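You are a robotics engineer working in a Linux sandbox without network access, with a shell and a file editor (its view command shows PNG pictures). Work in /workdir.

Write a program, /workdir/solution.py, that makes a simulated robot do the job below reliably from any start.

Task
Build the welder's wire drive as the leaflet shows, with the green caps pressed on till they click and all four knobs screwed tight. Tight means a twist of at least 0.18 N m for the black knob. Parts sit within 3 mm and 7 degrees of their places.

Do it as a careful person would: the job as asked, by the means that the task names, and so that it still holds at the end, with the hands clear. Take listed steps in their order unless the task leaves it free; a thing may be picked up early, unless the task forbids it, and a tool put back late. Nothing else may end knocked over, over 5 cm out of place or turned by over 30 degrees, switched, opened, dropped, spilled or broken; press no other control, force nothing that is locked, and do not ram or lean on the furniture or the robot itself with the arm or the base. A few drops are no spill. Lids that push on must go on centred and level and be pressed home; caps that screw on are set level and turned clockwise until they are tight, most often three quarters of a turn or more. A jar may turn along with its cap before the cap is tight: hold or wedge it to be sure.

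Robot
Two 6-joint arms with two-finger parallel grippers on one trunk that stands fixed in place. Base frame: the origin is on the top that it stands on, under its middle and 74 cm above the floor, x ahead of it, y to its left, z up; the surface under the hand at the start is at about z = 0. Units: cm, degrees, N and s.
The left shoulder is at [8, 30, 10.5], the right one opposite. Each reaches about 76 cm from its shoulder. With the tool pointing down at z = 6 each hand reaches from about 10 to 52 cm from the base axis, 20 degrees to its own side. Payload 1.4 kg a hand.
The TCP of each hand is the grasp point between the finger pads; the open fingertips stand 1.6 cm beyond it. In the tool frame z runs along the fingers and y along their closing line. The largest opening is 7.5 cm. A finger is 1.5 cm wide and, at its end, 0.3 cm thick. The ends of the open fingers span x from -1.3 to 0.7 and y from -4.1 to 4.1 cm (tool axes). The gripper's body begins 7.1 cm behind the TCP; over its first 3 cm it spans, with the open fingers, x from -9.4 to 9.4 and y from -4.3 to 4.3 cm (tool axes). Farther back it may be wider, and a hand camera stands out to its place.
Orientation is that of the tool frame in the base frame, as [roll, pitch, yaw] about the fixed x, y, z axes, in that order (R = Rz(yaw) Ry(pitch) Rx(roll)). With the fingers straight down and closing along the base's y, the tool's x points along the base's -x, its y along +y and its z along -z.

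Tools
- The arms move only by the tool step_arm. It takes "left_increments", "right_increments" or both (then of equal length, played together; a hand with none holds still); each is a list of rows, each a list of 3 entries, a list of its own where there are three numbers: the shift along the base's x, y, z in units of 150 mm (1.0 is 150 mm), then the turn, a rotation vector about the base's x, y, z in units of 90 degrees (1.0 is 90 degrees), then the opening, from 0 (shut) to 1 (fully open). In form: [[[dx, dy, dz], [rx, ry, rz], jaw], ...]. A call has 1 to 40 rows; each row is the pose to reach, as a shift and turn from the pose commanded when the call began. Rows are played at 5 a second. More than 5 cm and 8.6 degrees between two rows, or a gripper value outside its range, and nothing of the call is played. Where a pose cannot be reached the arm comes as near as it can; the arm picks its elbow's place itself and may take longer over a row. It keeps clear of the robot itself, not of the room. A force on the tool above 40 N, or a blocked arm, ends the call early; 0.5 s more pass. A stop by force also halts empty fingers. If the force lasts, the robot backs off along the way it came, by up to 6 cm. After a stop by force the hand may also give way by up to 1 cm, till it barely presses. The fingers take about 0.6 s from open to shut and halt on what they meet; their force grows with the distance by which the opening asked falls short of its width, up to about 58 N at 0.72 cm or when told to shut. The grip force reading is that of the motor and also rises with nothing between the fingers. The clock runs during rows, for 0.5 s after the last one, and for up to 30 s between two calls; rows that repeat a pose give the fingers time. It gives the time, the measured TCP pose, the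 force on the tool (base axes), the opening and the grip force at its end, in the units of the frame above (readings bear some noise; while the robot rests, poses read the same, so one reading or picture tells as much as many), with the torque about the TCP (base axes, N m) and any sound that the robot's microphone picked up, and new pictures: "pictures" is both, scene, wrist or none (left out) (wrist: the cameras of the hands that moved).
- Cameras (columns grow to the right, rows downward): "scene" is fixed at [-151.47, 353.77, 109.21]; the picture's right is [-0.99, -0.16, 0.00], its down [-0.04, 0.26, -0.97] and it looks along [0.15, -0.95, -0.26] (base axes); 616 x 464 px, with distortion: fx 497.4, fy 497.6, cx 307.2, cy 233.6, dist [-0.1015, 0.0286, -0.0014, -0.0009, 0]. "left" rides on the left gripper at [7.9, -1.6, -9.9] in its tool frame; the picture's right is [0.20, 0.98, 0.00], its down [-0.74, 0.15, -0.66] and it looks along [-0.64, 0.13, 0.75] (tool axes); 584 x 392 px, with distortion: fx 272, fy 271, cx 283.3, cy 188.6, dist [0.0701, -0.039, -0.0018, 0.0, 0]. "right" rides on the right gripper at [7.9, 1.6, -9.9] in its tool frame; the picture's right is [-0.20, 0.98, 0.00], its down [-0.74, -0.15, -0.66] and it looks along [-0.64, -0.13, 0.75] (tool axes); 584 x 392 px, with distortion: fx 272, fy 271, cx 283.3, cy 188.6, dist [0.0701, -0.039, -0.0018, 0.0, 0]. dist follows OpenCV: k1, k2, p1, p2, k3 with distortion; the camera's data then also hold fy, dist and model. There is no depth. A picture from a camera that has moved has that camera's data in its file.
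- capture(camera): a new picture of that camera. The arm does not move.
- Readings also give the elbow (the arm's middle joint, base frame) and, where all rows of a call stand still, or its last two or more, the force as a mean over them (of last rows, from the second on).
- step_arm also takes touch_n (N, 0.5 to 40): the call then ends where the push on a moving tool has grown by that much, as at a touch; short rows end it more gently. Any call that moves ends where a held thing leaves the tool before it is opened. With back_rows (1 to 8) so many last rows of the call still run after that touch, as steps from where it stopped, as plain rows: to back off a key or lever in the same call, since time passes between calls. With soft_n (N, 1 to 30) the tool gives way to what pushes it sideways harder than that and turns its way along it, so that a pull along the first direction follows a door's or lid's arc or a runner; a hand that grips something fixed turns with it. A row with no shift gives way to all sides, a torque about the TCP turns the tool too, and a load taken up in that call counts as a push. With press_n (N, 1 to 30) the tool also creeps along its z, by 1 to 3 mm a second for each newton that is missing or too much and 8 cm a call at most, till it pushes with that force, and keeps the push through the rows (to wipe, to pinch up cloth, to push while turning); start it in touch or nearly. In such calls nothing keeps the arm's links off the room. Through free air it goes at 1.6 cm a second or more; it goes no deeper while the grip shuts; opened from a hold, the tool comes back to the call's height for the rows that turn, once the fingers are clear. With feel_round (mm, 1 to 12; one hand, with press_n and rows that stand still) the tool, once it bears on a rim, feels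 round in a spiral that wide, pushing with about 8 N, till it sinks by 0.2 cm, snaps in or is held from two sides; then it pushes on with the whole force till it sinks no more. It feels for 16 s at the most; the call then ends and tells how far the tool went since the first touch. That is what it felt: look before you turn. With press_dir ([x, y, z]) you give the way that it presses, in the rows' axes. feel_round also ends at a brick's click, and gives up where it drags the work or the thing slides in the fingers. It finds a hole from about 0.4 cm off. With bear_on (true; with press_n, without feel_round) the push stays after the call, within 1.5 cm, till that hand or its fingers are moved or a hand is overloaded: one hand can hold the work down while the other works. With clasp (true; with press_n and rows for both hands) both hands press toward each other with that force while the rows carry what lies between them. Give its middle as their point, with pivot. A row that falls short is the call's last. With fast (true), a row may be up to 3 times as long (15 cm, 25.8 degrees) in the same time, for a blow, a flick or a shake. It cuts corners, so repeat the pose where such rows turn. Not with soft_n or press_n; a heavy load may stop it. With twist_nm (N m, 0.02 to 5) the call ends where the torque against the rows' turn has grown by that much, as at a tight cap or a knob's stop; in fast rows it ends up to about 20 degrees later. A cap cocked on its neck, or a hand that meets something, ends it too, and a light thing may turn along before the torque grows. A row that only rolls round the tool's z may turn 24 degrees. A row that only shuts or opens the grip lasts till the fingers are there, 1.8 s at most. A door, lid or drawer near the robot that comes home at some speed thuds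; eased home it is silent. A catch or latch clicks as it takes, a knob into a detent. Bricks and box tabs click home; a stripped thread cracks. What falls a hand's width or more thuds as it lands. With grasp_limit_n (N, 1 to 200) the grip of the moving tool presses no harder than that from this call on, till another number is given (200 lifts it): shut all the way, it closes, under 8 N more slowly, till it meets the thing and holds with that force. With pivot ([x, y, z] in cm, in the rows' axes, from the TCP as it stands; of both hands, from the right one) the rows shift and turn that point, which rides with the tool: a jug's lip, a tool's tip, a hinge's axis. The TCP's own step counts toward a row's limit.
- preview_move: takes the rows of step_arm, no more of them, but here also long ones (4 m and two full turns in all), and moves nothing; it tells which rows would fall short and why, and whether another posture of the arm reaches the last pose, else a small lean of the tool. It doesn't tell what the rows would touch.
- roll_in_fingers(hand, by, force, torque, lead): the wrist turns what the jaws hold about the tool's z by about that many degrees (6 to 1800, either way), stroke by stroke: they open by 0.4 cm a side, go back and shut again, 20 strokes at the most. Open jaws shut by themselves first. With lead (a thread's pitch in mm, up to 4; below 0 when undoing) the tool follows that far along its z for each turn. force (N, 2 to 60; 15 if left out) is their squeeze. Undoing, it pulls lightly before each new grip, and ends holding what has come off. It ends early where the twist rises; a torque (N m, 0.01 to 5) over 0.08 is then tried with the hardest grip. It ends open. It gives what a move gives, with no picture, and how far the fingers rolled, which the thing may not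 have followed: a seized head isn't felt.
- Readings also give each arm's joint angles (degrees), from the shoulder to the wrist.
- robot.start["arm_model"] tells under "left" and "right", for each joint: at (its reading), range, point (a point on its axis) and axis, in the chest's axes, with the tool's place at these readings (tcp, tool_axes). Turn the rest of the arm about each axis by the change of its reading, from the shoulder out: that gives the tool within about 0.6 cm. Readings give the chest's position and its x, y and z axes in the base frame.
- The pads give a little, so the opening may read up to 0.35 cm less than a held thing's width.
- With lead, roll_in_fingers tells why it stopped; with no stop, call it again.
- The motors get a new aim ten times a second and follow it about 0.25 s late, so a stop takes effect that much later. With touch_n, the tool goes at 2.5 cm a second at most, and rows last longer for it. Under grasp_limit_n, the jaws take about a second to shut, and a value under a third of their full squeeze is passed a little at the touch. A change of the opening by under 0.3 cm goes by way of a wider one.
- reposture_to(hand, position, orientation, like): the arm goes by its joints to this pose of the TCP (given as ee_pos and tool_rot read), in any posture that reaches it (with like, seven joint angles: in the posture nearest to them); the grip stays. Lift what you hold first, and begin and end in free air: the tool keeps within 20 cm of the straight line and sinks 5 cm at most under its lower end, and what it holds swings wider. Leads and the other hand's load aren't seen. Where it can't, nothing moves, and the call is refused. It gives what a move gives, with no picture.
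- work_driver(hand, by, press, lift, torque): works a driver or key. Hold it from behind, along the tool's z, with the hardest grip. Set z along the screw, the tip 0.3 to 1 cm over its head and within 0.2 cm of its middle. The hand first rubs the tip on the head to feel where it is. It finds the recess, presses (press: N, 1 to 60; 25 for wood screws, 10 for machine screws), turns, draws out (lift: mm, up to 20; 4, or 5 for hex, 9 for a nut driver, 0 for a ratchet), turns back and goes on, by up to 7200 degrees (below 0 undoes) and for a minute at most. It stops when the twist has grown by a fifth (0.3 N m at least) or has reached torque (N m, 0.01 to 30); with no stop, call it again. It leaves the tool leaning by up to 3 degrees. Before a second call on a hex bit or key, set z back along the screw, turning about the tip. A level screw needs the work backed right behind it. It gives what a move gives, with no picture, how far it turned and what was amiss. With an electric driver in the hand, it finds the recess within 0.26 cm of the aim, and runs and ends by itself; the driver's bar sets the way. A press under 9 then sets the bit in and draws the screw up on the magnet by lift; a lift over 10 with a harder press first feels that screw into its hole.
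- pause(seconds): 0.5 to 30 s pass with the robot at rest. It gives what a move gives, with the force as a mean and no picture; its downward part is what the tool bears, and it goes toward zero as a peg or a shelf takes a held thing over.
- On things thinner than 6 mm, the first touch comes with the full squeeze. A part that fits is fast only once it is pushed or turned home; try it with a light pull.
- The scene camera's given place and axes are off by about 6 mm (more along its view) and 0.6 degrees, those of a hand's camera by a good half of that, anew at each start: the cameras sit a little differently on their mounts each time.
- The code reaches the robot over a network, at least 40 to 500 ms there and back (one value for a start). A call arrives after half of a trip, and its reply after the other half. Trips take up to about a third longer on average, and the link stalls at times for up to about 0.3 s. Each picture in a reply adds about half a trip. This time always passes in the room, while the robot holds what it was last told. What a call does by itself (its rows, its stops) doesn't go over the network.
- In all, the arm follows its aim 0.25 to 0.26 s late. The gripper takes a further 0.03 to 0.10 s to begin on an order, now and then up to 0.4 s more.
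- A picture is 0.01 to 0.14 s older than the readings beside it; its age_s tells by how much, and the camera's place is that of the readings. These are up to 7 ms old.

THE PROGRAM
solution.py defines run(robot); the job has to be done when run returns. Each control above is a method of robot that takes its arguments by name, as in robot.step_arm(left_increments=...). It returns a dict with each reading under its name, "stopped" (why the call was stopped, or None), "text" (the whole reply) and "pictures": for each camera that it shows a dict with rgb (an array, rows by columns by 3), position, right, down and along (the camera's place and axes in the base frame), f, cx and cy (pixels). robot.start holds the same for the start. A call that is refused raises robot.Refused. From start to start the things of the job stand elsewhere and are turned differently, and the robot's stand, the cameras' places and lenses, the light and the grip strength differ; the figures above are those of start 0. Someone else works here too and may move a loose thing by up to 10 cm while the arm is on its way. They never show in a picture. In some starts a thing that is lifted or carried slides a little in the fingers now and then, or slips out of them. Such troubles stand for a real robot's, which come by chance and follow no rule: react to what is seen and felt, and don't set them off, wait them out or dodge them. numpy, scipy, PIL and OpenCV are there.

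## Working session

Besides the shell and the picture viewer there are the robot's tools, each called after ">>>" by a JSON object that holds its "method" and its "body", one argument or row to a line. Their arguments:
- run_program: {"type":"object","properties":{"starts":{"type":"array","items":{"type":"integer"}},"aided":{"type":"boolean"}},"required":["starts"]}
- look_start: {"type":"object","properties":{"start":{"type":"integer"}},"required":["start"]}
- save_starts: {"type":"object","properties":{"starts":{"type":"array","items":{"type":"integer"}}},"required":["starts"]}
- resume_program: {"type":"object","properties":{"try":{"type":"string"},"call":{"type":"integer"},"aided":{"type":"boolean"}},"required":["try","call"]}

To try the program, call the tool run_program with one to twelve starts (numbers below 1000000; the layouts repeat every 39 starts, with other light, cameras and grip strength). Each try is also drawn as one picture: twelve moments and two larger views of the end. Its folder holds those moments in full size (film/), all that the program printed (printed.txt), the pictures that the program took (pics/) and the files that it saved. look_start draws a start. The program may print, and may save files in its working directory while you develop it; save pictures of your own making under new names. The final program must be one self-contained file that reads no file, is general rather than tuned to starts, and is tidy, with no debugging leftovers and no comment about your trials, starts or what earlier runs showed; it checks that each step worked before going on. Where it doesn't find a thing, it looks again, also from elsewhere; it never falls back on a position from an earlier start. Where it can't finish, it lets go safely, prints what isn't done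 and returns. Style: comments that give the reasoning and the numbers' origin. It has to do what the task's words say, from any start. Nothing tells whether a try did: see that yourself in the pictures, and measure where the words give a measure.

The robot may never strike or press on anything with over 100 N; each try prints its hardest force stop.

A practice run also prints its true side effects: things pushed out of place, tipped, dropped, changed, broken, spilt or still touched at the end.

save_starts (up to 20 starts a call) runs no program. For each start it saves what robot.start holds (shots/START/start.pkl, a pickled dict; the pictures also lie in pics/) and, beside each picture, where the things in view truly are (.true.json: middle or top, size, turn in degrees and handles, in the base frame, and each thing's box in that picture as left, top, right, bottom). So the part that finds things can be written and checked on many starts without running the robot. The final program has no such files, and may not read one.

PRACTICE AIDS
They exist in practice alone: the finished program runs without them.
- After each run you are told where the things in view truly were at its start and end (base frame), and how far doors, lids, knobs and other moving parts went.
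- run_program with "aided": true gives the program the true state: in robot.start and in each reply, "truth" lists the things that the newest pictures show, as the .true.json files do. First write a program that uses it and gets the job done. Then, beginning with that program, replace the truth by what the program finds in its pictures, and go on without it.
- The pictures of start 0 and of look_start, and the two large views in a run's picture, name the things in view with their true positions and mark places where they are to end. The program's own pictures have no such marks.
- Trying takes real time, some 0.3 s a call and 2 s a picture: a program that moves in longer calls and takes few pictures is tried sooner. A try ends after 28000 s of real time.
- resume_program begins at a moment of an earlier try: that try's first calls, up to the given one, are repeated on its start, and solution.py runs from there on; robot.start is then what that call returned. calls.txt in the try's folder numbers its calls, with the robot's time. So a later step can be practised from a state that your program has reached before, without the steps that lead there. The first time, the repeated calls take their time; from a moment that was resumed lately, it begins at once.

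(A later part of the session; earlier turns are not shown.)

View /workdir/runs/004_start2/film.png

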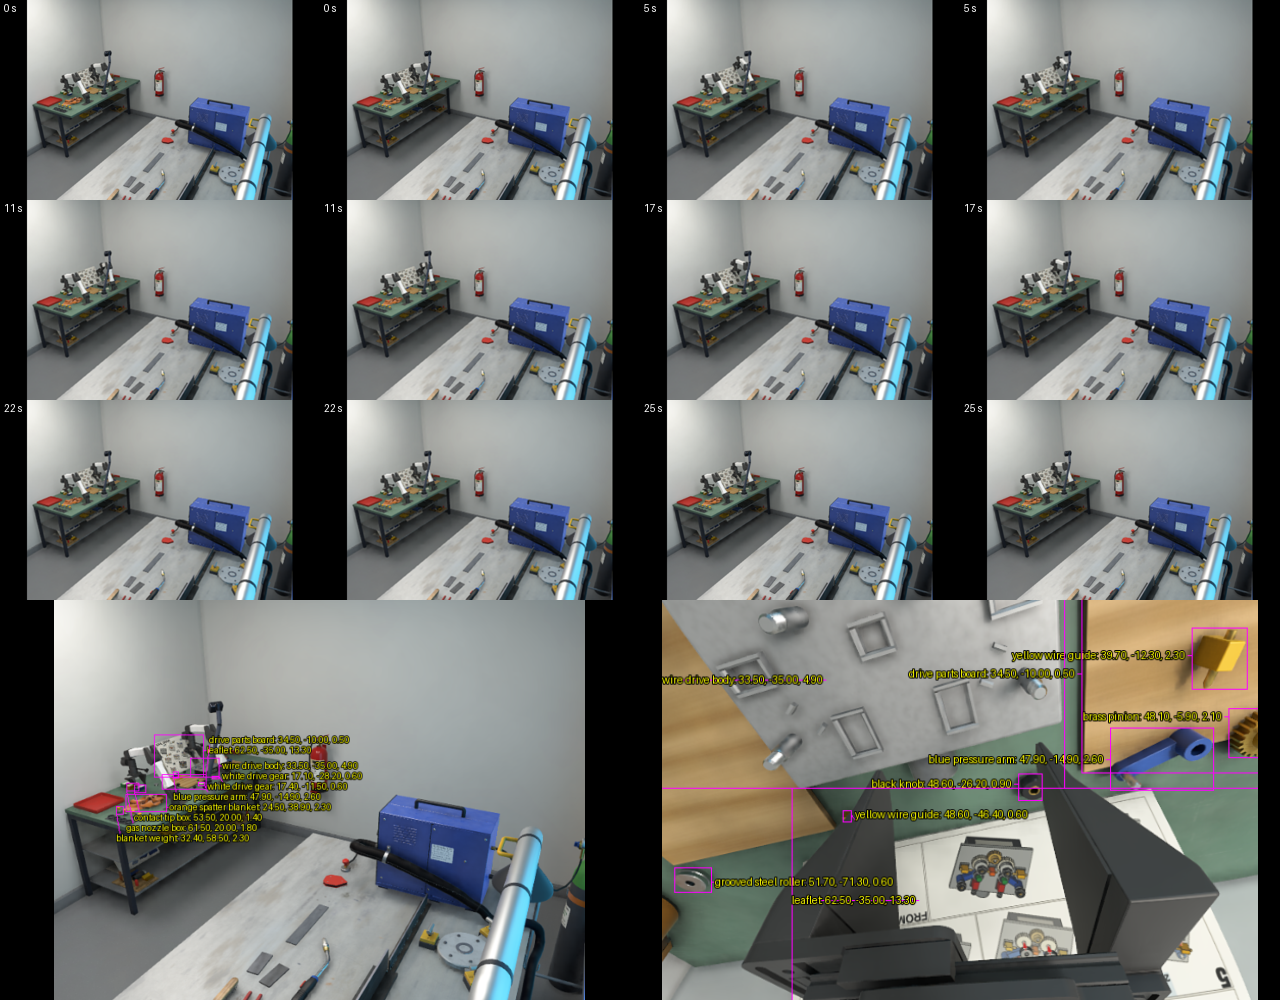

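```bash
cd /workdir; cat > mont.py <<'E'
import sys,cv2,numpy as np
def mont(files,out,cols=2,scale=1.0,flip=True,label=True):
    ims=[]
    for f in files:
        im=cv2.imread(f) if isinstance(f,str) else f
        if flip: im=im[::-1,::-1]
        im=cv2.resize(im,None,fx=scale,fy=scale,interpolation=cv2.INTER_CUBIC if scale>=1 else cv2.INTER_AREA)
        if label and isinstance(f,str): cv2.putText(im,f.split('/')[-1][:-4],(3,14),0,0.5,(0,255,255),1)
        ims.append(im)
    H=max(i.shape[0] for i in ims); W=max(i.shape[1] for i in ims)
    ims=[cv2.copyMakeBorder(i,0,H-i.shape[0],0,W-i.shape[1],0) for i in ims]
    while len(ims)%cols: ims.append(np.zeros_like(ims[0]))
    cv2.imwrite(out,np.vstack([np.hstack(ims[i:i+cols]) for i in range(0,len(ims),cols)]))
if __name__=='__main__':
    mont(sys.argv[5:],sys.argv[1],int(sys.argv[2]),float(sys.argv[3]),sys.argv[4]=='1')
E
P=runs/004_start2/pics; python3 mont.py /tmp/a.png 1 2.5 1 $P/004_right.png;  python3 mont.py /tmp/b.png 3 1 1 $P/011_right.png $P/009_right.png $P/007_right.png $P/018_right.png $P/016_right.png $P/014_right.png; python3 mont.py /tmp/c.png 1 2.5 1 $P/026_right.png
```

```text
(no output)
```

View /tmp/a.png

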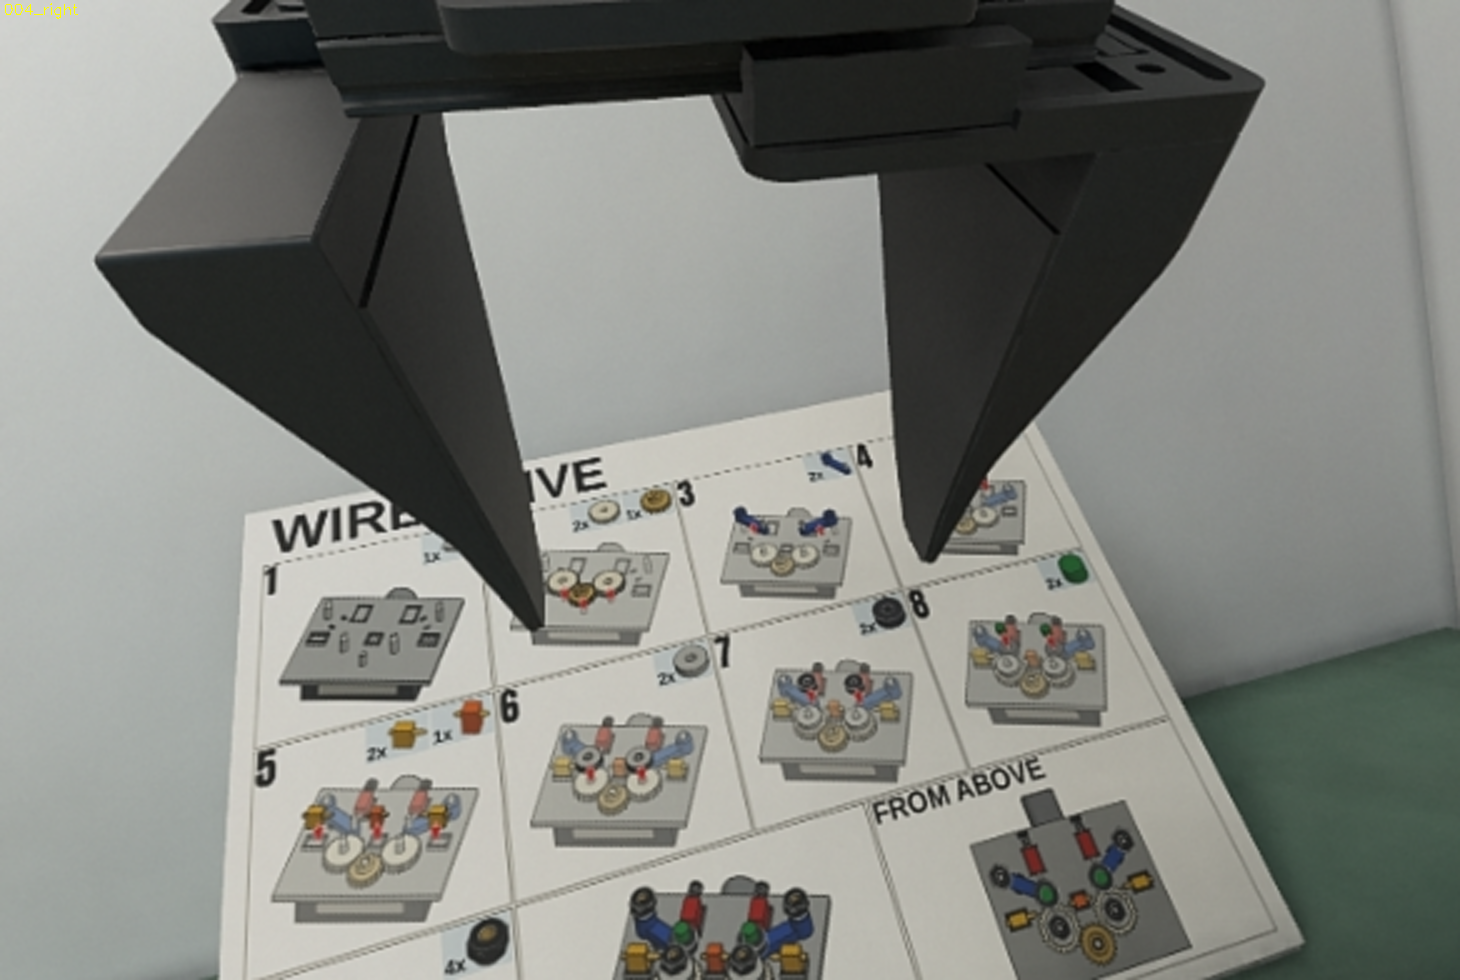

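View /tmp/b.png

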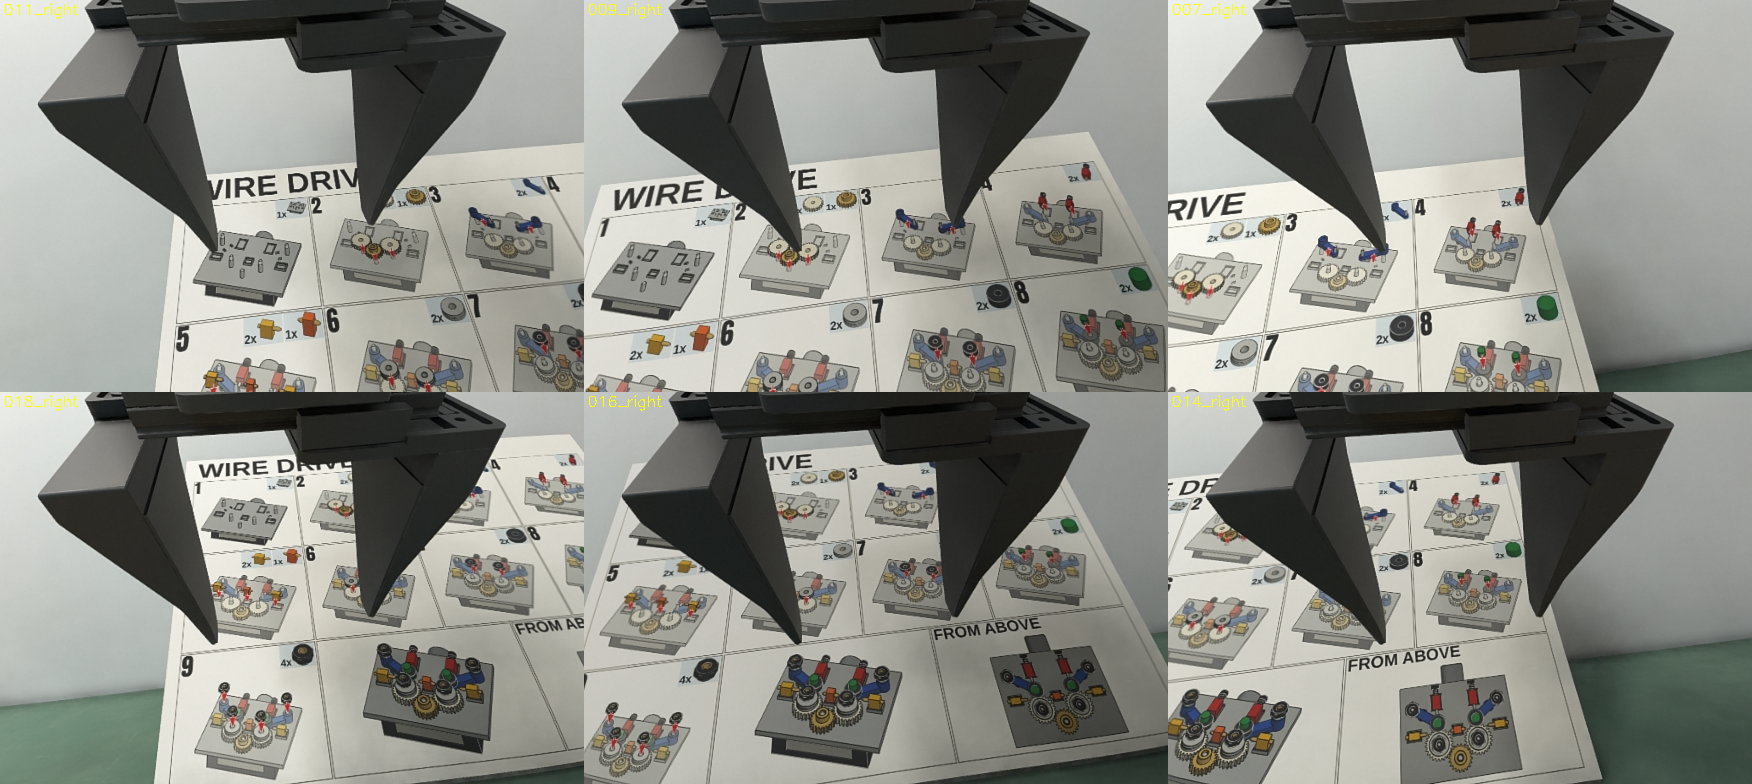

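View /tmp/c.png

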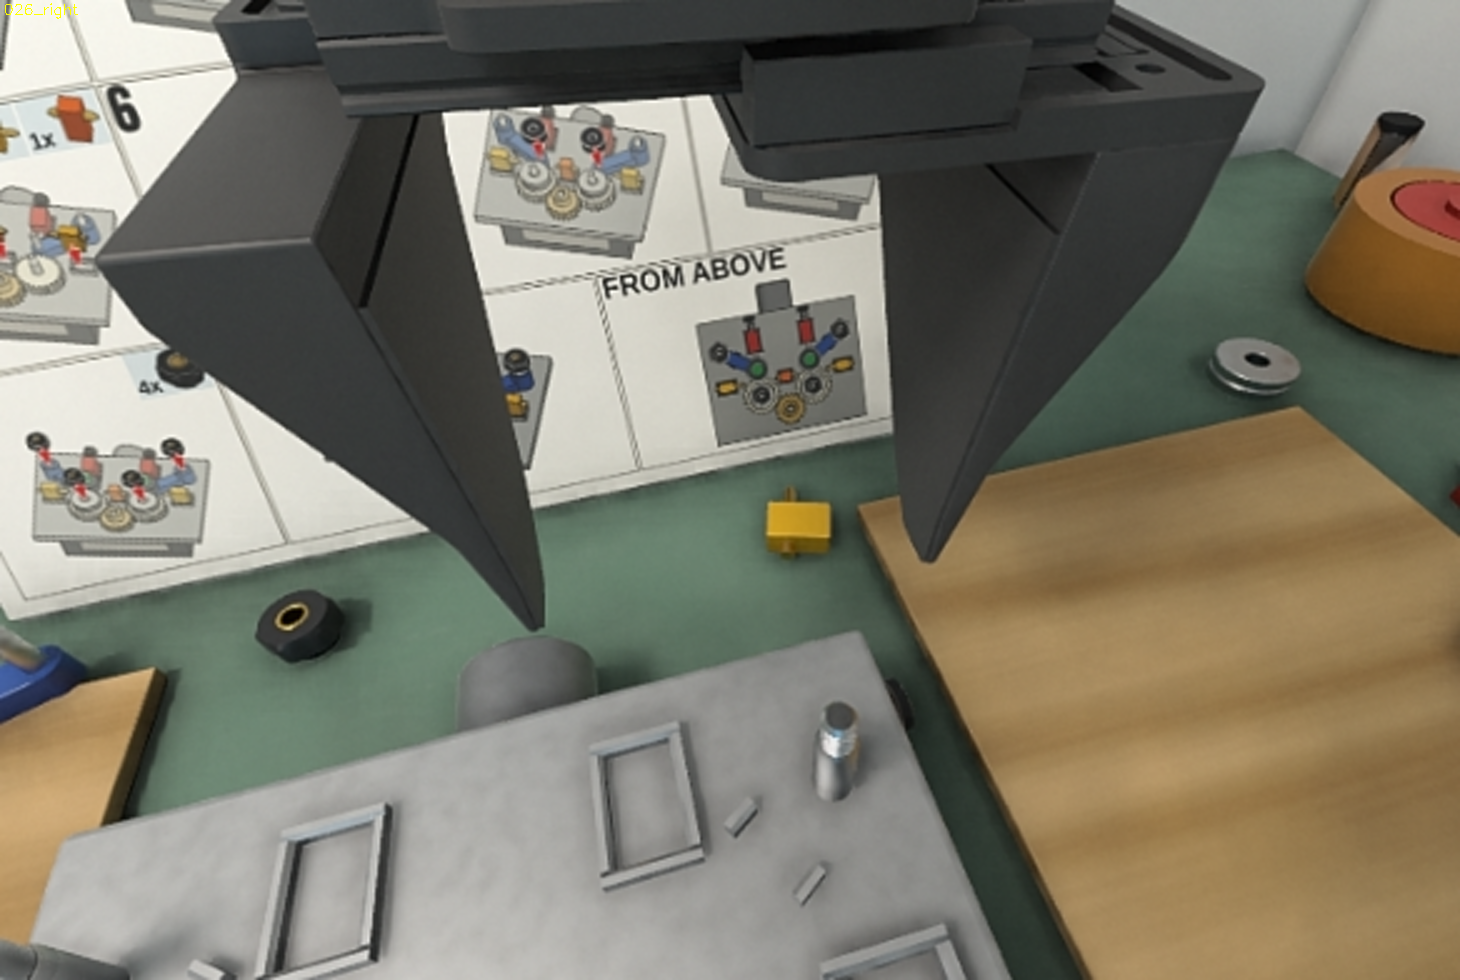

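```bash
cd /workdir; pip list 2>/dev/null; which gcc g++ cc; lscpu | grep -E "Model name|Flags" | cut -c1-300; df -h /workdir /tmp; python3 -c "
import pickle
L=pickle.load(open('runs/004_start2/log.pkl','rb'))
for h,l,o in L:
    print(l['right_ee_pos'],len(o['truth']),sorted(t['name'].split()[-1][:5]+str(round(t['centre'][1])) for t in o['truth']))
print(l.keys()); print(o['pictures']['right'].keys())
"
python3 - <<'E'
import sys; sys.path.insert(0,'/workdir')
from mont import mont
import pickle
ims=[]
for s in range(3,19):
    d=pickle.load(open(f'/workdir/shots/{s}/start.pkl','rb'))
    ims.append(d['pictures']['left' if s%2 else 'right']['rgb'][:,:,::-1])
mont(ims,'/tmp/a.png',4,0.7)
E
```

```text
Filesystem      Size  Used Avail Use% Mounted on
/dev/vda        252G  1.5G   80G   2% /
/dev/vda        252G  1.5G   80G   2% /
[39.31, -31.31, 14.76] 16 ['arm-15', 'blank39', 'board-10', 'body-35', 'box20', 'box20', 'gear-12', 'gear-28', 'guide-12', 'guide-46', 'knob-26', 'leafl-35', 'pinio-6', 'rolle-71', 'rolle6', 'weigh58']
[41.94, -35.16, 24.33] 16 ['arm-15', 'blank39', 'board-10', 'board-60', 'body-35', 'box20', 'box20', 'box20', 'gear-12', 'gear-28', 'leafl-35', 'rolle6', 'tray55', 'weigh58', 'weigh58', 'weigh59']
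[55.87, -48.9, 23.98] 16 ['arm-15', 'blank39', 'board-10', 'board-60', 'body-35', 'box20', 'box20', 'box20', 'gear-12', 'gear-28', 'leafl-35', 'rolle6', 'tray55', 'weigh58', 'weigh58', 'weigh59']
[56.07, -36.08, 23.71] 16 ['arm-15', 'blank39', 'board-10', 'board-60', 'body-35', 'box20', 'box20', 'box20', 'gear-12', 'gear-28', 'leafl-35', 'rolle6', 'tray55', 'weigh58', 'weigh58', 'weigh59']
[56.06, -23.05, 24.56] 16 ['arm-15', 'blank39', 'board-10', 'body-35', 'box20', 'box20', 'box20', 'gear-12', 'gear-28', 'leafl-35', 'rack68', 'rolle6', 'tray55', 'weigh58', 'weigh58', 'weigh59']
[49.97, -48.9, 12.96] 16 ['arm-15', 'blank39', 'board-60', 'body-35', 'box20', 'box20', 'box20', 'gear-12', 'gear-28', 'gun-85', 'leafl-35', 'rolle6', 'tray55', 'weigh58', 'weigh58', 'weigh59']
[50.08, -36.06, 12.61] 16 ['arm-15', 'blank39', 'board-10', 'board-60', 'body-35', 'box20', 'box20', 'box20', 'gear-12', 'gear-28', 'guide-46', 'leafl-35', 'rolle6', 'tray55', 'weigh58', 'weigh59']
[49.82, -23.07, 13.33] 16 ['arm-15', 'blank39', 'board-10', 'board-60', 'body-35', 'box20', 'box20', 'box20', 'gear-12', 'gear-28', 'leafl-35', 'rolle6', 'tray55', 'weigh58', 'weigh58', 'weigh59']
[39.99, -33.04, 19.25] 16 ['arm-15', 'blank39', 'board-10', 'body-35', 'box20', 'box20', 'gear-12', 'gear-28', 'guide-12', 'guide-46', 'knob-26', 'leafl-35', 'pinio-6', 'rolle-71', 'rolle6', 'weigh58']
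[31.91, -37.05, 14.12] 16 ['arm-15', 'arm-67', 'blank39', 'board-10', 'board-60', 'body-35', 'box20', 'box20', 'gear-12', 'gear-28', 'guide-12', 'guide-46', 'pinio-6', 'rolle-71', 'rolle6', 'tensi-74']
[37.93, -42.02, 13.99] 16 ['arm-15', 'arm-67', 'blank39', 'board-60', 'body-35', 'box20', 'box20', 'gear-12', 'gear-28', 'guide-46', 'knob-26', 'knob-46', 'leafl-35', 'rolle-71', 'rolle6', 'tensi-74']
[37.83, -30.99, 13.95] 16 ['arm-15', 'blank39', 'board-10', 'body-35', 'box20', 'box20', 'gear-12', 'gear-28', 'guide-12', 'guide-46', 'knob-26', 'leafl-35', 'pinio-6', 'rolle-71', 'rolle6', 'weigh58']
[37.12, -31.58, 14.52] 16 ['arm-15', 'blank39', 'board-10', 'body-35', 'box20', 'box20', 'gear-12', 'gear-28', 'guide-12', 'guide-46', 'knob-26', 'leafl-35', 'pinio-6', 'rolle-71', 'rolle6', 'weigh58']
[37.14, -32.13, 14.54] 16 ['arm-15', 'blank39', 'board-10', 'body-35', 'box20', 'box20', 'gear-12', 'gear-28', 'guide-12', 'guide-46', 'knob-26', 'leafl-35', 'pinio-6', 'rolle-71', 'rolle6', 'weigh58']
[37.02, -31.86, 14.57] 16 ['arm-15', 'blank39', 'board-10', 'body-35', 'box20', 'box20', 'gear-12', 'gear-28', 'guide-12', 'guide-46', 'knob-26', 'leafl-35', 'pinio-6', 'rolle-71', 'rolle6', 'weigh58']
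dict_keys(['stopped', 'text', 'time', 'left_ee_pos', 'left_tool_rot', 'left_wrist_force', 'left_torque', 'left_width', 'left_finger_force', 'left_joint angles', 'left_elbow', 'right_ee_pos', 'right_tool_rot', 'right_wrist_force', 'right_torque', 'right_width', 'right_finger_force', 'right_joint angles', 'right_elbow', 'right hand out of reach, approached as far as the arm can', "right joints allow a turn about the tool's z of", 'chest position', 'chest axes', 'truth', 'pictures'])
dict_keys(['position', 'right', 'down', 'along', 'f', 'cx', 'cy', 'fy', 'dist', 'model', 'age_s', 'rgb'])which: no gcc in (/usr/local/sbin:/usr/local/bin:/usr/sbin:/usr/bin:/sbin:/bin)
which: no g++ in (/usr/local/sbin:/usr/local/bin:/usr/sbin:/usr/bin:/sbin:/bin)
which: no cc in (/usr/local/sbin:/usr/local/bin:/usr/sbin:/usr/bin:/sbin:/bin)
bash: lscpu: command not found
```

View /tmp/a.png

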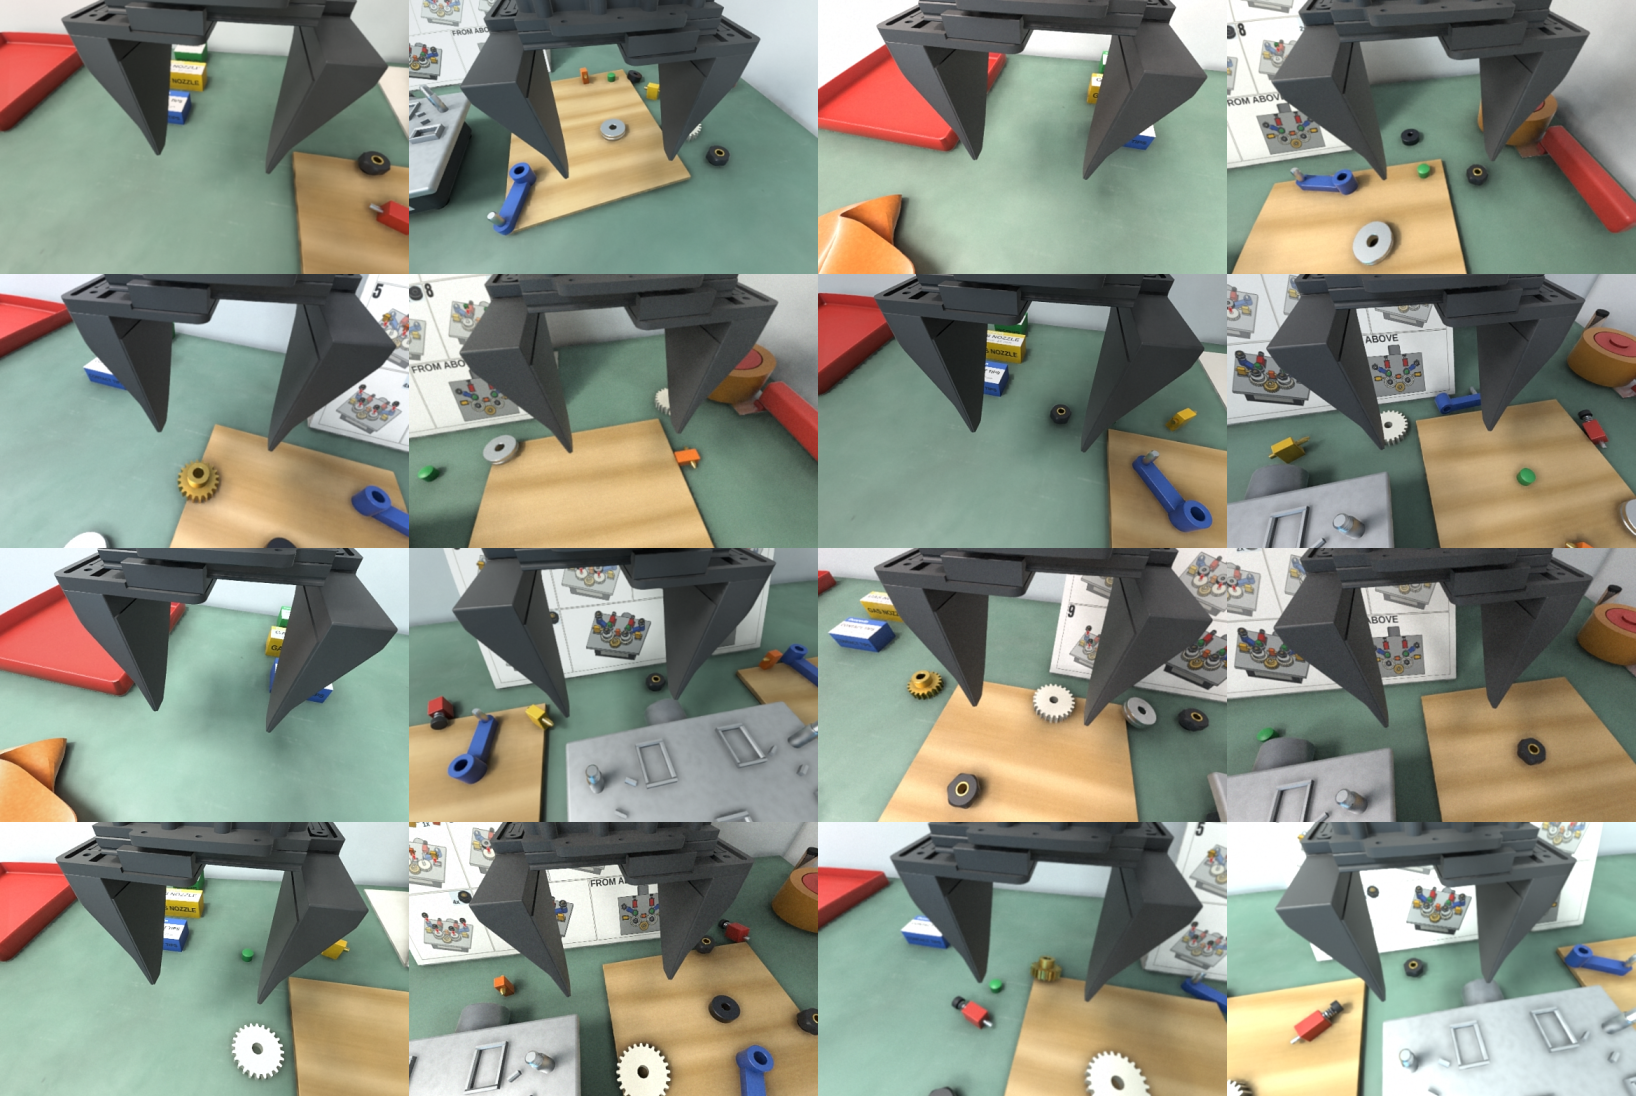

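```bash
mkdir -p /workdir/src && cd /workdir && cat > src/a_geom.py <<'E'
import itertools

import cv2
import numpy as np
from scipy import ndimage
from scipy.spatial.transform import Rotation

# ----------------------------------------------------------------------------
# Rigid motions. Lengths are in cm, angles in degrees, poses are 4 x 4 arrays.
# ----------------------------------------------------------------------------
X, Y, Z = np.eye(3)
DOWN = np.diag([-1.0, 1.0, -1.0])  # fingers down, the camera on the robot's side


def unit(v):
    v = np.asarray(v, float)
    return v / np.maximum(np.linalg.norm(v, axis=-1, keepdims=True), 1e-12)


def norm(v):
    return float(np.linalg.norm(v))


def rot(axis, degrees=1.0):
    return cv2.Rodrigues(np.radians(degrees) * np.asarray(axis, float))[0]


def rotvec(R):
    return Rotation.from_matrix(R[:3, :3]).as_rotvec(degrees=True)


def pose(R=None, p=(0, 0, 0)):
    T = np.eye(4)
    if R is not None:
        T[:3, :3] = R
    T[:3, 3] = p
    return T


def inv(T):
    return pose(T[:3, :3].T, -T[:3, :3].T @ T[:3, 3])


def apply(T, points):
    return np.asarray(points, float) @ T[:3, :3].T + T[:3, 3]


def shifted(T, d):
    return pose(T[:3, :3], T[:3, 3] + d)


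def turned(T, R, about):
    """T after the rotation R about the point `about`, both in T's parent frame."""
    return pose(R @ T[:3, :3], about + R @ (T[:3, 3] - about))


def angle(a, b):
    return float(np.degrees(np.arccos(np.clip(unit(a) @ unit(b), -1, 1))))


def swing(a, b):
    """The least rotation that takes direction a to direction b."""
    axis = np.cross(a, b)
    if norm(axis) < 1e-9:
        axis = np.cross(a, X if abs(unit(a)[0]) < 0.9 else Y)
    return rot(unit(axis), angle(a, b))


def gap(A, B):
    """Distance and angle between two poses."""
    return norm(A[:3, 3] - B[:3, 3]), norm(rotvec(A[:3, :3] @ B[:3, :3].T))


def blend(A, B, s):
    turn = rotvec(B[:3, :3] @ A[:3, :3].T)
    return pose(rot(turn, s) @ A[:3, :3], A[:3, 3] + s * (B[:3, 3] - A[:3, 3]))


def heading(v):
    return float(np.degrees(np.arctan2(v[1], v[0])))


def wrap(a, period=360.0):
    return (a + period / 2) % period - period / 2


class Kinematics:
    """One arm: a turntable, three parallel pitch joints, a side swing and a roll."""

    USED = [0, 1, 3, 4, 5, 6]  # the third of the seven listed joints is a dummy

    def __init__(self, model, chest):
        self.at = np.array(model["at"])[self.USED]
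        self.range = np.array(model["range"])[self.USED]
        self.points = apply(chest, np.array(model["point"])[self.USED])
        self.axes = unit(np.array(model["axis"])[self.USED] @ chest[:3, :3].T)
        axes = Rotation.from_matrix(np.array(model["tool_axes"]).T).as_matrix()
        self.tool = chest @ pose(axes, model["tcp"])
        self.base = self.points[0] * [1, 1, 0]
        self.azimuth = heading(np.cross(self.axes[1], Z))
        # The swing and roll axes cross in the wrist point, on the tool's z.
        self.hand = (self.tool[:3, 3] - self.points[4]) @ self.tool[:3, 2]
        wrist = self.tool[:3, 3] - self.hand * self.tool[:3, 2]
        out = rot(Z, self.azimuth) @ X
        # The links as complex numbers in the arm's upright plane.
        flat = [complex((p - self.base) @ out, p[2]) for p in (*self.points[1:4], wrist)]
        self.shoulder, self.links = flat[0], np.diff(flat)
        self.slope = np.angle(complex(self.tool[:3, 2] @ out, self.tool[2, 2]))
        self.side = np.degrees(np.arcsin(self.tool[:3, 2] @ self.axes[1]))

    def frames(self, q):
        """The motion of each link from the model's posture to the joint angles q."""
        T, result = np.eye(4), []
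        for point, axis, change in zip(self.points, self.axes, q - self.at):
            R = rot(axis, change)
            T = T @ pose(R, point - R @ point)
            result.append(T)
        return result

    def forward(self, q):
        return self.frames(q)[-1] @ self.tool

    def inverse(self, T):
        """Joint angles for the tool pose T (limits unchecked), or None if it is too far."""
        z = T[:3, 2]
        wrist = T[:3, 3] - self.hand * z - self.base
        reach = np.hypot(wrist[0], wrist[1])
        c, s = wrist[:2] / max(reach, 1e-9)
        pitch = np.angle(complex(z[0] * c + z[1] * s, z[2])) - self.slope
        upper, fore, last = self.links
        aim = complex(reach, wrist[2]) - last * np.exp(1j * pitch) - self.shoulder
        bend = (abs(upper) ** 2 + abs(aim) ** 2 - abs(fore) ** 2) / (2 * abs(upper) * abs(aim))
        if abs(bend) > 0.995:
            return None
        elbow = abs(upper) * np.exp(1j * (np.angle(aim) + np.arccos(bend)))
        lifts = np.degrees([0, np.angle(elbow / upper), np.angle((aim - elbow) / fore), pitch])
        q = self.at.copy()
        q[0] += wrap(heading(wrist) - self.azimuth) * self.axes[0, 2]
        q[1:4] -= wrap(np.diff(lifts))
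        side = np.degrees(np.arcsin(np.clip(z[1] * c - z[0] * s, -1, 1)))
        q[4] += (side - self.side) * np.sign(np.cross(self.axes[4], self.tool[:3, 2]) @ self.axes[1])
        rest = self.forward(q)[:3, :3].T @ T[:3, 0]
        q[5] += heading(rest) * np.sign(self.axes[5] @ self.tool[:3, 2])
        return q

    def margin(self, q):
        """Degrees left to the nearest joint limit; far below 0 for no solution."""
        if q is None:
            return -90.0
        return float(np.minimum(q - self.range[:, 0], self.range[:, 1] - q).min())
E
cat > t_kin.py <<'E'
exec(open('src/a_geom.py').read())
import pickle,time
d=pickle.load(open('shots/2/start.pkl','rb'))
chest=pose(np.array(d['chest axes']).T,d['chest position'])
K={h:Kinematics(d['arm_model'][h],chest) for h in ('left','right')}
L=pickle.load(open('runs/004_start2/log.pkl','rb'))
np.set_printoptions(precision=2,suppress=True,linewidth=200)
k=K['right']; print(k.hand,k.links,np.abs(k.links))
for h,l,o in L:
    T=pose(Rotation.from_euler('xyz',l['right_tool_rot'],degrees=True).as_matrix(),l['right_ee_pos'])
    q=np.array(l['right_joint angles'])[k.USED]
    c=o['pictures']['right']; C=pose(np.array([c['right'],c['down'],c['along']]).T,c['position'])
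    M=inv(T)@C
    print(np.array(gap(k.forward(q),T)),k.inverse(T)-q,M[:3,3],rotvec(M))
k=K['left']
for i in range(3):
    q=k.at+np.random.uniform(-30,30,6); print(k.inverse(k.forward(q))-q)
k=K['right']
for tilt in (-45,-30,-15,-5,0,5,10,20,30,45,60,90):
    s=''
    for r in range(5,76,5):
        zs=[z for z in np.arange(0,45,0.5) if k.margin(k.inverse(pose(rot(Y,-tilt)@DOWN,[6+r,-30,z])))>1]
        s+=f'{r}:{min(zs):.0f}-{max(zs):.1f} ' if zs else ''
    print(tilt,s)
for s in range(0,10):
    d=pickle.load(open(f'shots/{s}/start.pkl','rb'))
    for h in ('left','right'):
        T=pose(Rotation.from_euler('xyz',d[h+'_tool_rot'],degrees=True).as_matrix(),d[h+'_ee_pos'])
        c=d['pictures'][h]; C=pose(np.array([c['right'],c['down'],c['along']]).T,c['position']); M=inv(T)@C
        print(s,h,M[:3,3],rotvec(M),c['f'],c['fy'],c['cx'],c['cy'],c['dist'],c['rgb'].shape,d[h+'_ee_pos'])
E
python3 t_kin.py; python3 -m pip list 2>/dev/null; python3 -c "help('modules')" 2>/dev/null | tail -70 | tr -s ' \n' ' '
```

```text
16.633491462541144 [11.78+23.63j 25.17 +1.67j -4.6  -7.27j] [26.4  25.23  8.6 ]
[0.07 0.06] [-0.27 -0.08  0.26 -0.17 -0.06 -0.26] [ 7.9   1.67 -9.96] [-29.49 -36.27  96.82]
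[0.04 0.09] [-1.43  0.14  0.01 -0.08 -1.03 -0.95] [ 7.88  1.71 -9.99] [-29.43 -36.28  96.83]
[0.09 0.09] [-2.55  4.73 -8.39  4.22 -1.71 -1.88] [ 7.89  1.7  -9.98] [-29.48 -36.3   96.83]
[0.06 0.12] [-1.64  0.5  -0.74  0.36 -1.24 -1.13] [ 7.87  1.68 -9.99] [-29.43 -36.27  96.87]
[0.02 0.11] [-0.08 -0.12  0.2  -0.19 -0.06 -0.06] [  7.86   1.67 -10.03] [-29.56 -36.23  96.84]
[0.04 0.05] [-3.07  2.23 -2.66  1.23 -2.06 -2.48] [  7.91   1.67 -10.  ] [-29.42 -36.3   96.83]
[0.07 0.11] [-1.91  0.5  -0.53  0.26 -1.24 -1.35] [ 7.9   1.66 -9.98] [-29.57 -36.24  96.84]
[0.07 0.03] [ 0.09  0.    0.11 -0.08  0.08  0.09] [ 7.92  1.66 -9.92] [-29.5  -36.16  96.84]
[0.02 0.08] [-0.8   0.01 -0.02 -0.03 -0.09 -0.73] [ 7.92  1.63 -9.96] [-29.57 -36.26  96.82]
[0.04 0.09] [-2.24  0.32 -0.27  0.03 -0.06 -2.23] [ 7.93  1.69 -9.98] [-29.43 -36.25  96.89]
[0.07 0.05] [-2.42  0.61 -0.8   0.16  0.   -2.42] [ 7.9   1.7  -9.99] [-29.56 -36.31  96.85]
[0.08 0.11] [-0.32 -0.02  0.18 -0.06  0.03 -0.31] [ 7.89  1.69 -9.99] [-29.62 -36.29  96.86]
[0.04 0.12] [-0.36 -0.06  0.13 -0.18  0.08 -0.35] [  7.92   1.64 -10.01] [-29.52 -36.21  96.9 ]
[0.03 0.1 ] [-0.5  -0.01  0.   -0.08  0.03 -0.48] [ 7.94  1.71 -9.96] [-29.42 -36.26  96.82]
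[0.03 0.03] [-0.42 -0.06  0.07 -0.01  0.   -0.41] [ 7.9   1.65 -9.97] [-29.5  -36.22  96.83]
[ 2.04  1.17 -1.99  0.99  1.12  1.72]
[-2.64  0.48 -0.7   0.17 -0.42 -2.6 ]
[-1.97  0.2  -0.54  0.14 -1.05 -1.68]
-45 5:0-8.5 10:0-7.5 15:0-5.5 20:0-2.0 
-30 5:0-9.5 10:0-9.5 15:0-9.5 20:0-8.0 25:0-5.0 30:0-0.5 
-15 5:0-10.0 10:0-12.0 15:0-12.5 20:0-12.5 25:0-11.5 30:0-9.0 35:0-5.5 
-5 5:0-10.5 10:0-13.5 15:0-15.0 20:0-15.5 25:0-15.5 30:0-14.0 35:0-11.5 40:0-7.0 
0 5:0-11.0 10:0-14.5 15:0-16.5 20:0-17.0 25:0-17.0 30:0-16.0 35:0-14.0 40:0-10.5 45:0-4.5 
5 5:0-11.0 10:0-15.0 15:0-17.5 20:0-19.0 25:0-19.0 30:0-18.5 35:0-17.0 40:0-14.0 45:0-9.0 
10 5:0-11.5 10:0-16.0 15:0-19.0 20:0-20.5 25:0-21.0 30:0-21.0 35:0-19.5 40:0-17.0 45:0-12.5 50:0-3.5 
20 10:0-18.5 15:0-22.0 20:0-24.5 25:0-25.5 30:0-25.5 35:0-24.5 40:0-22.5 45:0-19.0 50:0-13.0 55:0-2.0 
30 10:0-21.5 15:0-26.0 20:0-28.5 25:0-30.0 30:0-30.0 35:0-29.5 40:0-28.0 45:0-25.0 50:0-19.5 55:0-12.5 60:0-0.0 
45 15:0-32.5 20:0-35.5 25:0-37.0 30:0-37.5 35:0-37.0 40:0-35.5 45:0-32.5 50:0-28.5 55:0-23.5 60:0-16.5 65:0-5.0 
60 15:10-40.5 20:4-43.0 25:2-44.5 30:0-44.5 35:0-43.5 40:0-42.0 45:0-39.5 50:0-36.5 55:0-32.5 60:0-27.5 65:0-20.5 70:0-8.5 
90 20:22-44.5 25:15-44.5 30:14-44.5 35:8-44.5 40:8-44.5 45:6-44.5 50:2-44.5 55:0-44.5 60:0-44.5 65:0-39.5 70:0-32.5 75:0-21.5 
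0 left [ 7.88 -1.62 -9.94] [-34.38 -27.96  74.74] 272.0 271.0 283.3 188.6 [ 0.07 -0.04 -0.    0.    0.  ] (392, 584, 3) [39.84, 29.64, 11.73]
0 right [ 7.85  1.68 -9.98] [-29.54 -36.35  96.78] 272.0 271.0 283.3 188.6 [ 0.07 -0.04 -0.    0.    0.  ] (392, 584, 3) [39.81, -29.61, 12.38]
1 left [ 7.9  -1.61 -9.94] [-34.38 -27.87  74.6 ] 272.0 271.0 283.3 188.6 [ 0.07 -0.04 -0.    0.    0.  ] (392, 584, 3) [39.75, 29.67, 11.24]
1 right [  7.86   1.67 -10.  ] [-29.47 -36.21  96.69] 272.0 271.0 283.3 188.6 [ 0.07 -0.04 -0.    0.    0.  ] (392, 584, 3) [39.86, -29.62, 11.91]
2 left [ 7.93 -1.58 -9.92] [-34.35 -28.04  74.69] 272.0 271.0 283.3 188.6 [ 0.07 -0.04 -0.    0.    0.  ] (392, 584, 3) [40.02, 29.64, 10.16]
2 right [ 7.93  1.69 -9.95] [-29.54 -36.31  96.88] 272.0 271.0 283.3 188.6 [ 0.07 -0.04 -0.    0.    0.  ] (392, 584, 3) [39.9, -29.63, 11.9]
3 left [ 7.94 -1.63 -9.92] [-34.27 -28.02  74.71] 272.0 271.0 283.3 188.6 [ 0.07 -0.04 -0.    0.    0.  ] (392, 584, 3) [39.98, 29.67, 11.22]
3 right [ 7.89  1.62 -9.98] [-29.5  -36.27  96.82] 272.0 271.0 283.3 188.6 [ 0.07 -0.04 -0.    0.    0.  ] (392, 584, 3) [39.87, -29.66, 11.88]
4 left [ 7.92 -1.58 -9.94] [-34.51 -28.02  74.69] 272.0 271.0 283.3 188.6 [ 0.07 -0.04 -0.    0.    0.  ] (392, 584, 3) [39.92, 29.6, 11.24]
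4 right [ 7.93  1.68 -9.99] [-29.57 -36.3   96.87] 272.0 271.0 283.3 188.6 [ 0.07 -0.04 -0.    0.    0.  ] (392, 584, 3) [18.86, -62.97, 11.81]
5 left [ 7.94 -1.61 -9.93] [-34.3  -28.03  74.66] 272.0 271.0 283.3 188.6 [ 0.07 -0.04 -0.    0.    0.  ] (392, 584, 3) [39.9, 29.64, 11.25]
5 right [ 7.94  1.66 -9.96] [-29.47 -36.33  96.83] 272.0 271.0 283.3 188.6 [ 0.07 -0.04 -0.    0.    0.  ] (392, 584, 3) [18.82, -63.02, 11.81]
6 left [ 7.88 -1.58 -9.95] [-34.23 -27.96  74.77] 272.0 271.0 283.3 188.6 [ 0.07 -0.04 -0.    0.    0.  ] (392, 584, 3) [39.81, 29.64, 12.59]
6 right [ 7.91  1.69 -9.97] [-29.33 -36.27  96.88] 272.0 271.0 283.3 188.6 [ 0.07 -0.04 -0.    0.    0.  ] (392, 584, 3) [39.62, -29.65, 12.74]
7 left [ 7.97 -1.61 -9.94] [-34.25 -27.9   74.62] 272.0 271.0 283.3 188.6 [ 0.07 -0.04 -0.    0.    0.  ] (392, 584, 3) [39.55, 29.59, 11.78]
7 right [ 7.95  1.66 -9.98] [-29.37 -36.15  96.79] 272.0 271.0 283.3 188.6 [ 0.07 -0.04 -0.    0.    0.  ] (392, 584, 3) [39.79, -29.65, 12.02]
8 left [ 7.86 -1.61 -9.95] [-34.35 -27.95  74.52] 272.0 271.0 283.3 188.6 [ 0.07 -0.04 -0.    0.    0.  ] (392, 584, 3) [39.88, 29.59, 11.38]
8 right [ 7.9   1.66 -9.97] [-29.5  -36.2   96.71] 272.0 271.0 283.3 188.6 [ 0.07 -0.04 -0.    0.    0.  ] (392, 584, 3) [39.73, -29.64, 12.07]
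9 left [ 7.86 -1.68 -9.93] [-34.33 -27.98  74.76] 272.0 271.0 283.3 188.6 [ 0.07 -0.04 -0.    0.    0.  ] (392, 584, 3) [39.81, 29.6, 11.21]
9 right [  7.88   1.59 -10.  ] [-29.5  -36.17  96.86] 272.0 271.0 283.3 188.6 [ 0.07 -0.04 -0.    0.    0.  ] (392, 584, 3) [39.89, -29.69, 11.86]
_codecs _testlimitedcapi gzip smtplib _codecs_cn _testmultiphase hashlib socket _codecs_hk _testsinglephase heapq socketserver _codecs_iso2022 _thread hmac solution _codecs_jp _threading_local html sqlite3 _codecs_kr _tokenize http sre_compile _codecs_tw _tracemalloc idlelib sre_constants _collections _typing imaplib sre_parse _collections_abc _uuid importlib ssl _colorize _warnings importlib_resources stat _compat_pickle _weakref inspect statistics _compression _weakrefset io string _contextvars _xxtestfuzz ipaddress stringprep _csv _zoneinfo itertools struct _ctypes abc json subprocess _ctypes_test absl keyword symtable _curses antigravity linecache sys _curses_panel argparse locale sysconfig _datetime array logging syslog _dbm ast lst t_kin _decimal asyncio lst2 tabnanny _elementtree atexit lzma tarfile _functools base0 mailbox tempfile _gdbm base64 marshal termios _hashlib bdb math test _heapq binascii mimetypes textwrap _imp bisect mmap this _interpchannels builtins modulefinder threading _interpqueues bz2 mont time _interpreters cProfile mujoco timeit _io calendar multiprocessing tkinter _ios_support cmath netrc token _json cmd ntpath tokenize _locale code nturl2path tomllib _lsprof codecs numbers trace _lzma codeop numpy traceback _markupbase collections opcode tracemalloc _md5 colorsys operator tty _multibytecodec compileall optparse turtle _multiprocessing concurrent os turtledemo _opcode configparser pathlib types _opcode_metadata contextlib pdb typing _operator contextvars pickle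 typing_extensions _osx_support copy pickletools unicodedata _pickle copyreg pkgutil unittest _posixshmem csv platform urllib _posixsubprocess ctypes plistlib uuid _py_abc curses poplib venv _pydatetime cv2 posix warnings _pydecimal dataclasses posixpath wave _pyio datetime pprint weakref _pylong dbm profile webbrowser _pyrepl decimal pstats wsgiref _queue difflib pty xml _random dis pwd xmlrpc _sha1 doctest py_compile xxlimited _sha2 email pyclbr xxlimited_35 _sha3 encodings pydoc xxsubtype _signal ensurepip pydoc_data zipapp _sitebuiltins enum pyexpat zipfile _socket errno queue zipimport _sqlite3 etils quopri zipp _sre faulthandler random zlib _ssl fcntl re zoneinfo _stat filecmp readline _statistics fileinput reprlib Enter any module name to get more help. Or, type "modules spam" to search for modules whose name or summary contain the string "spam". 
```

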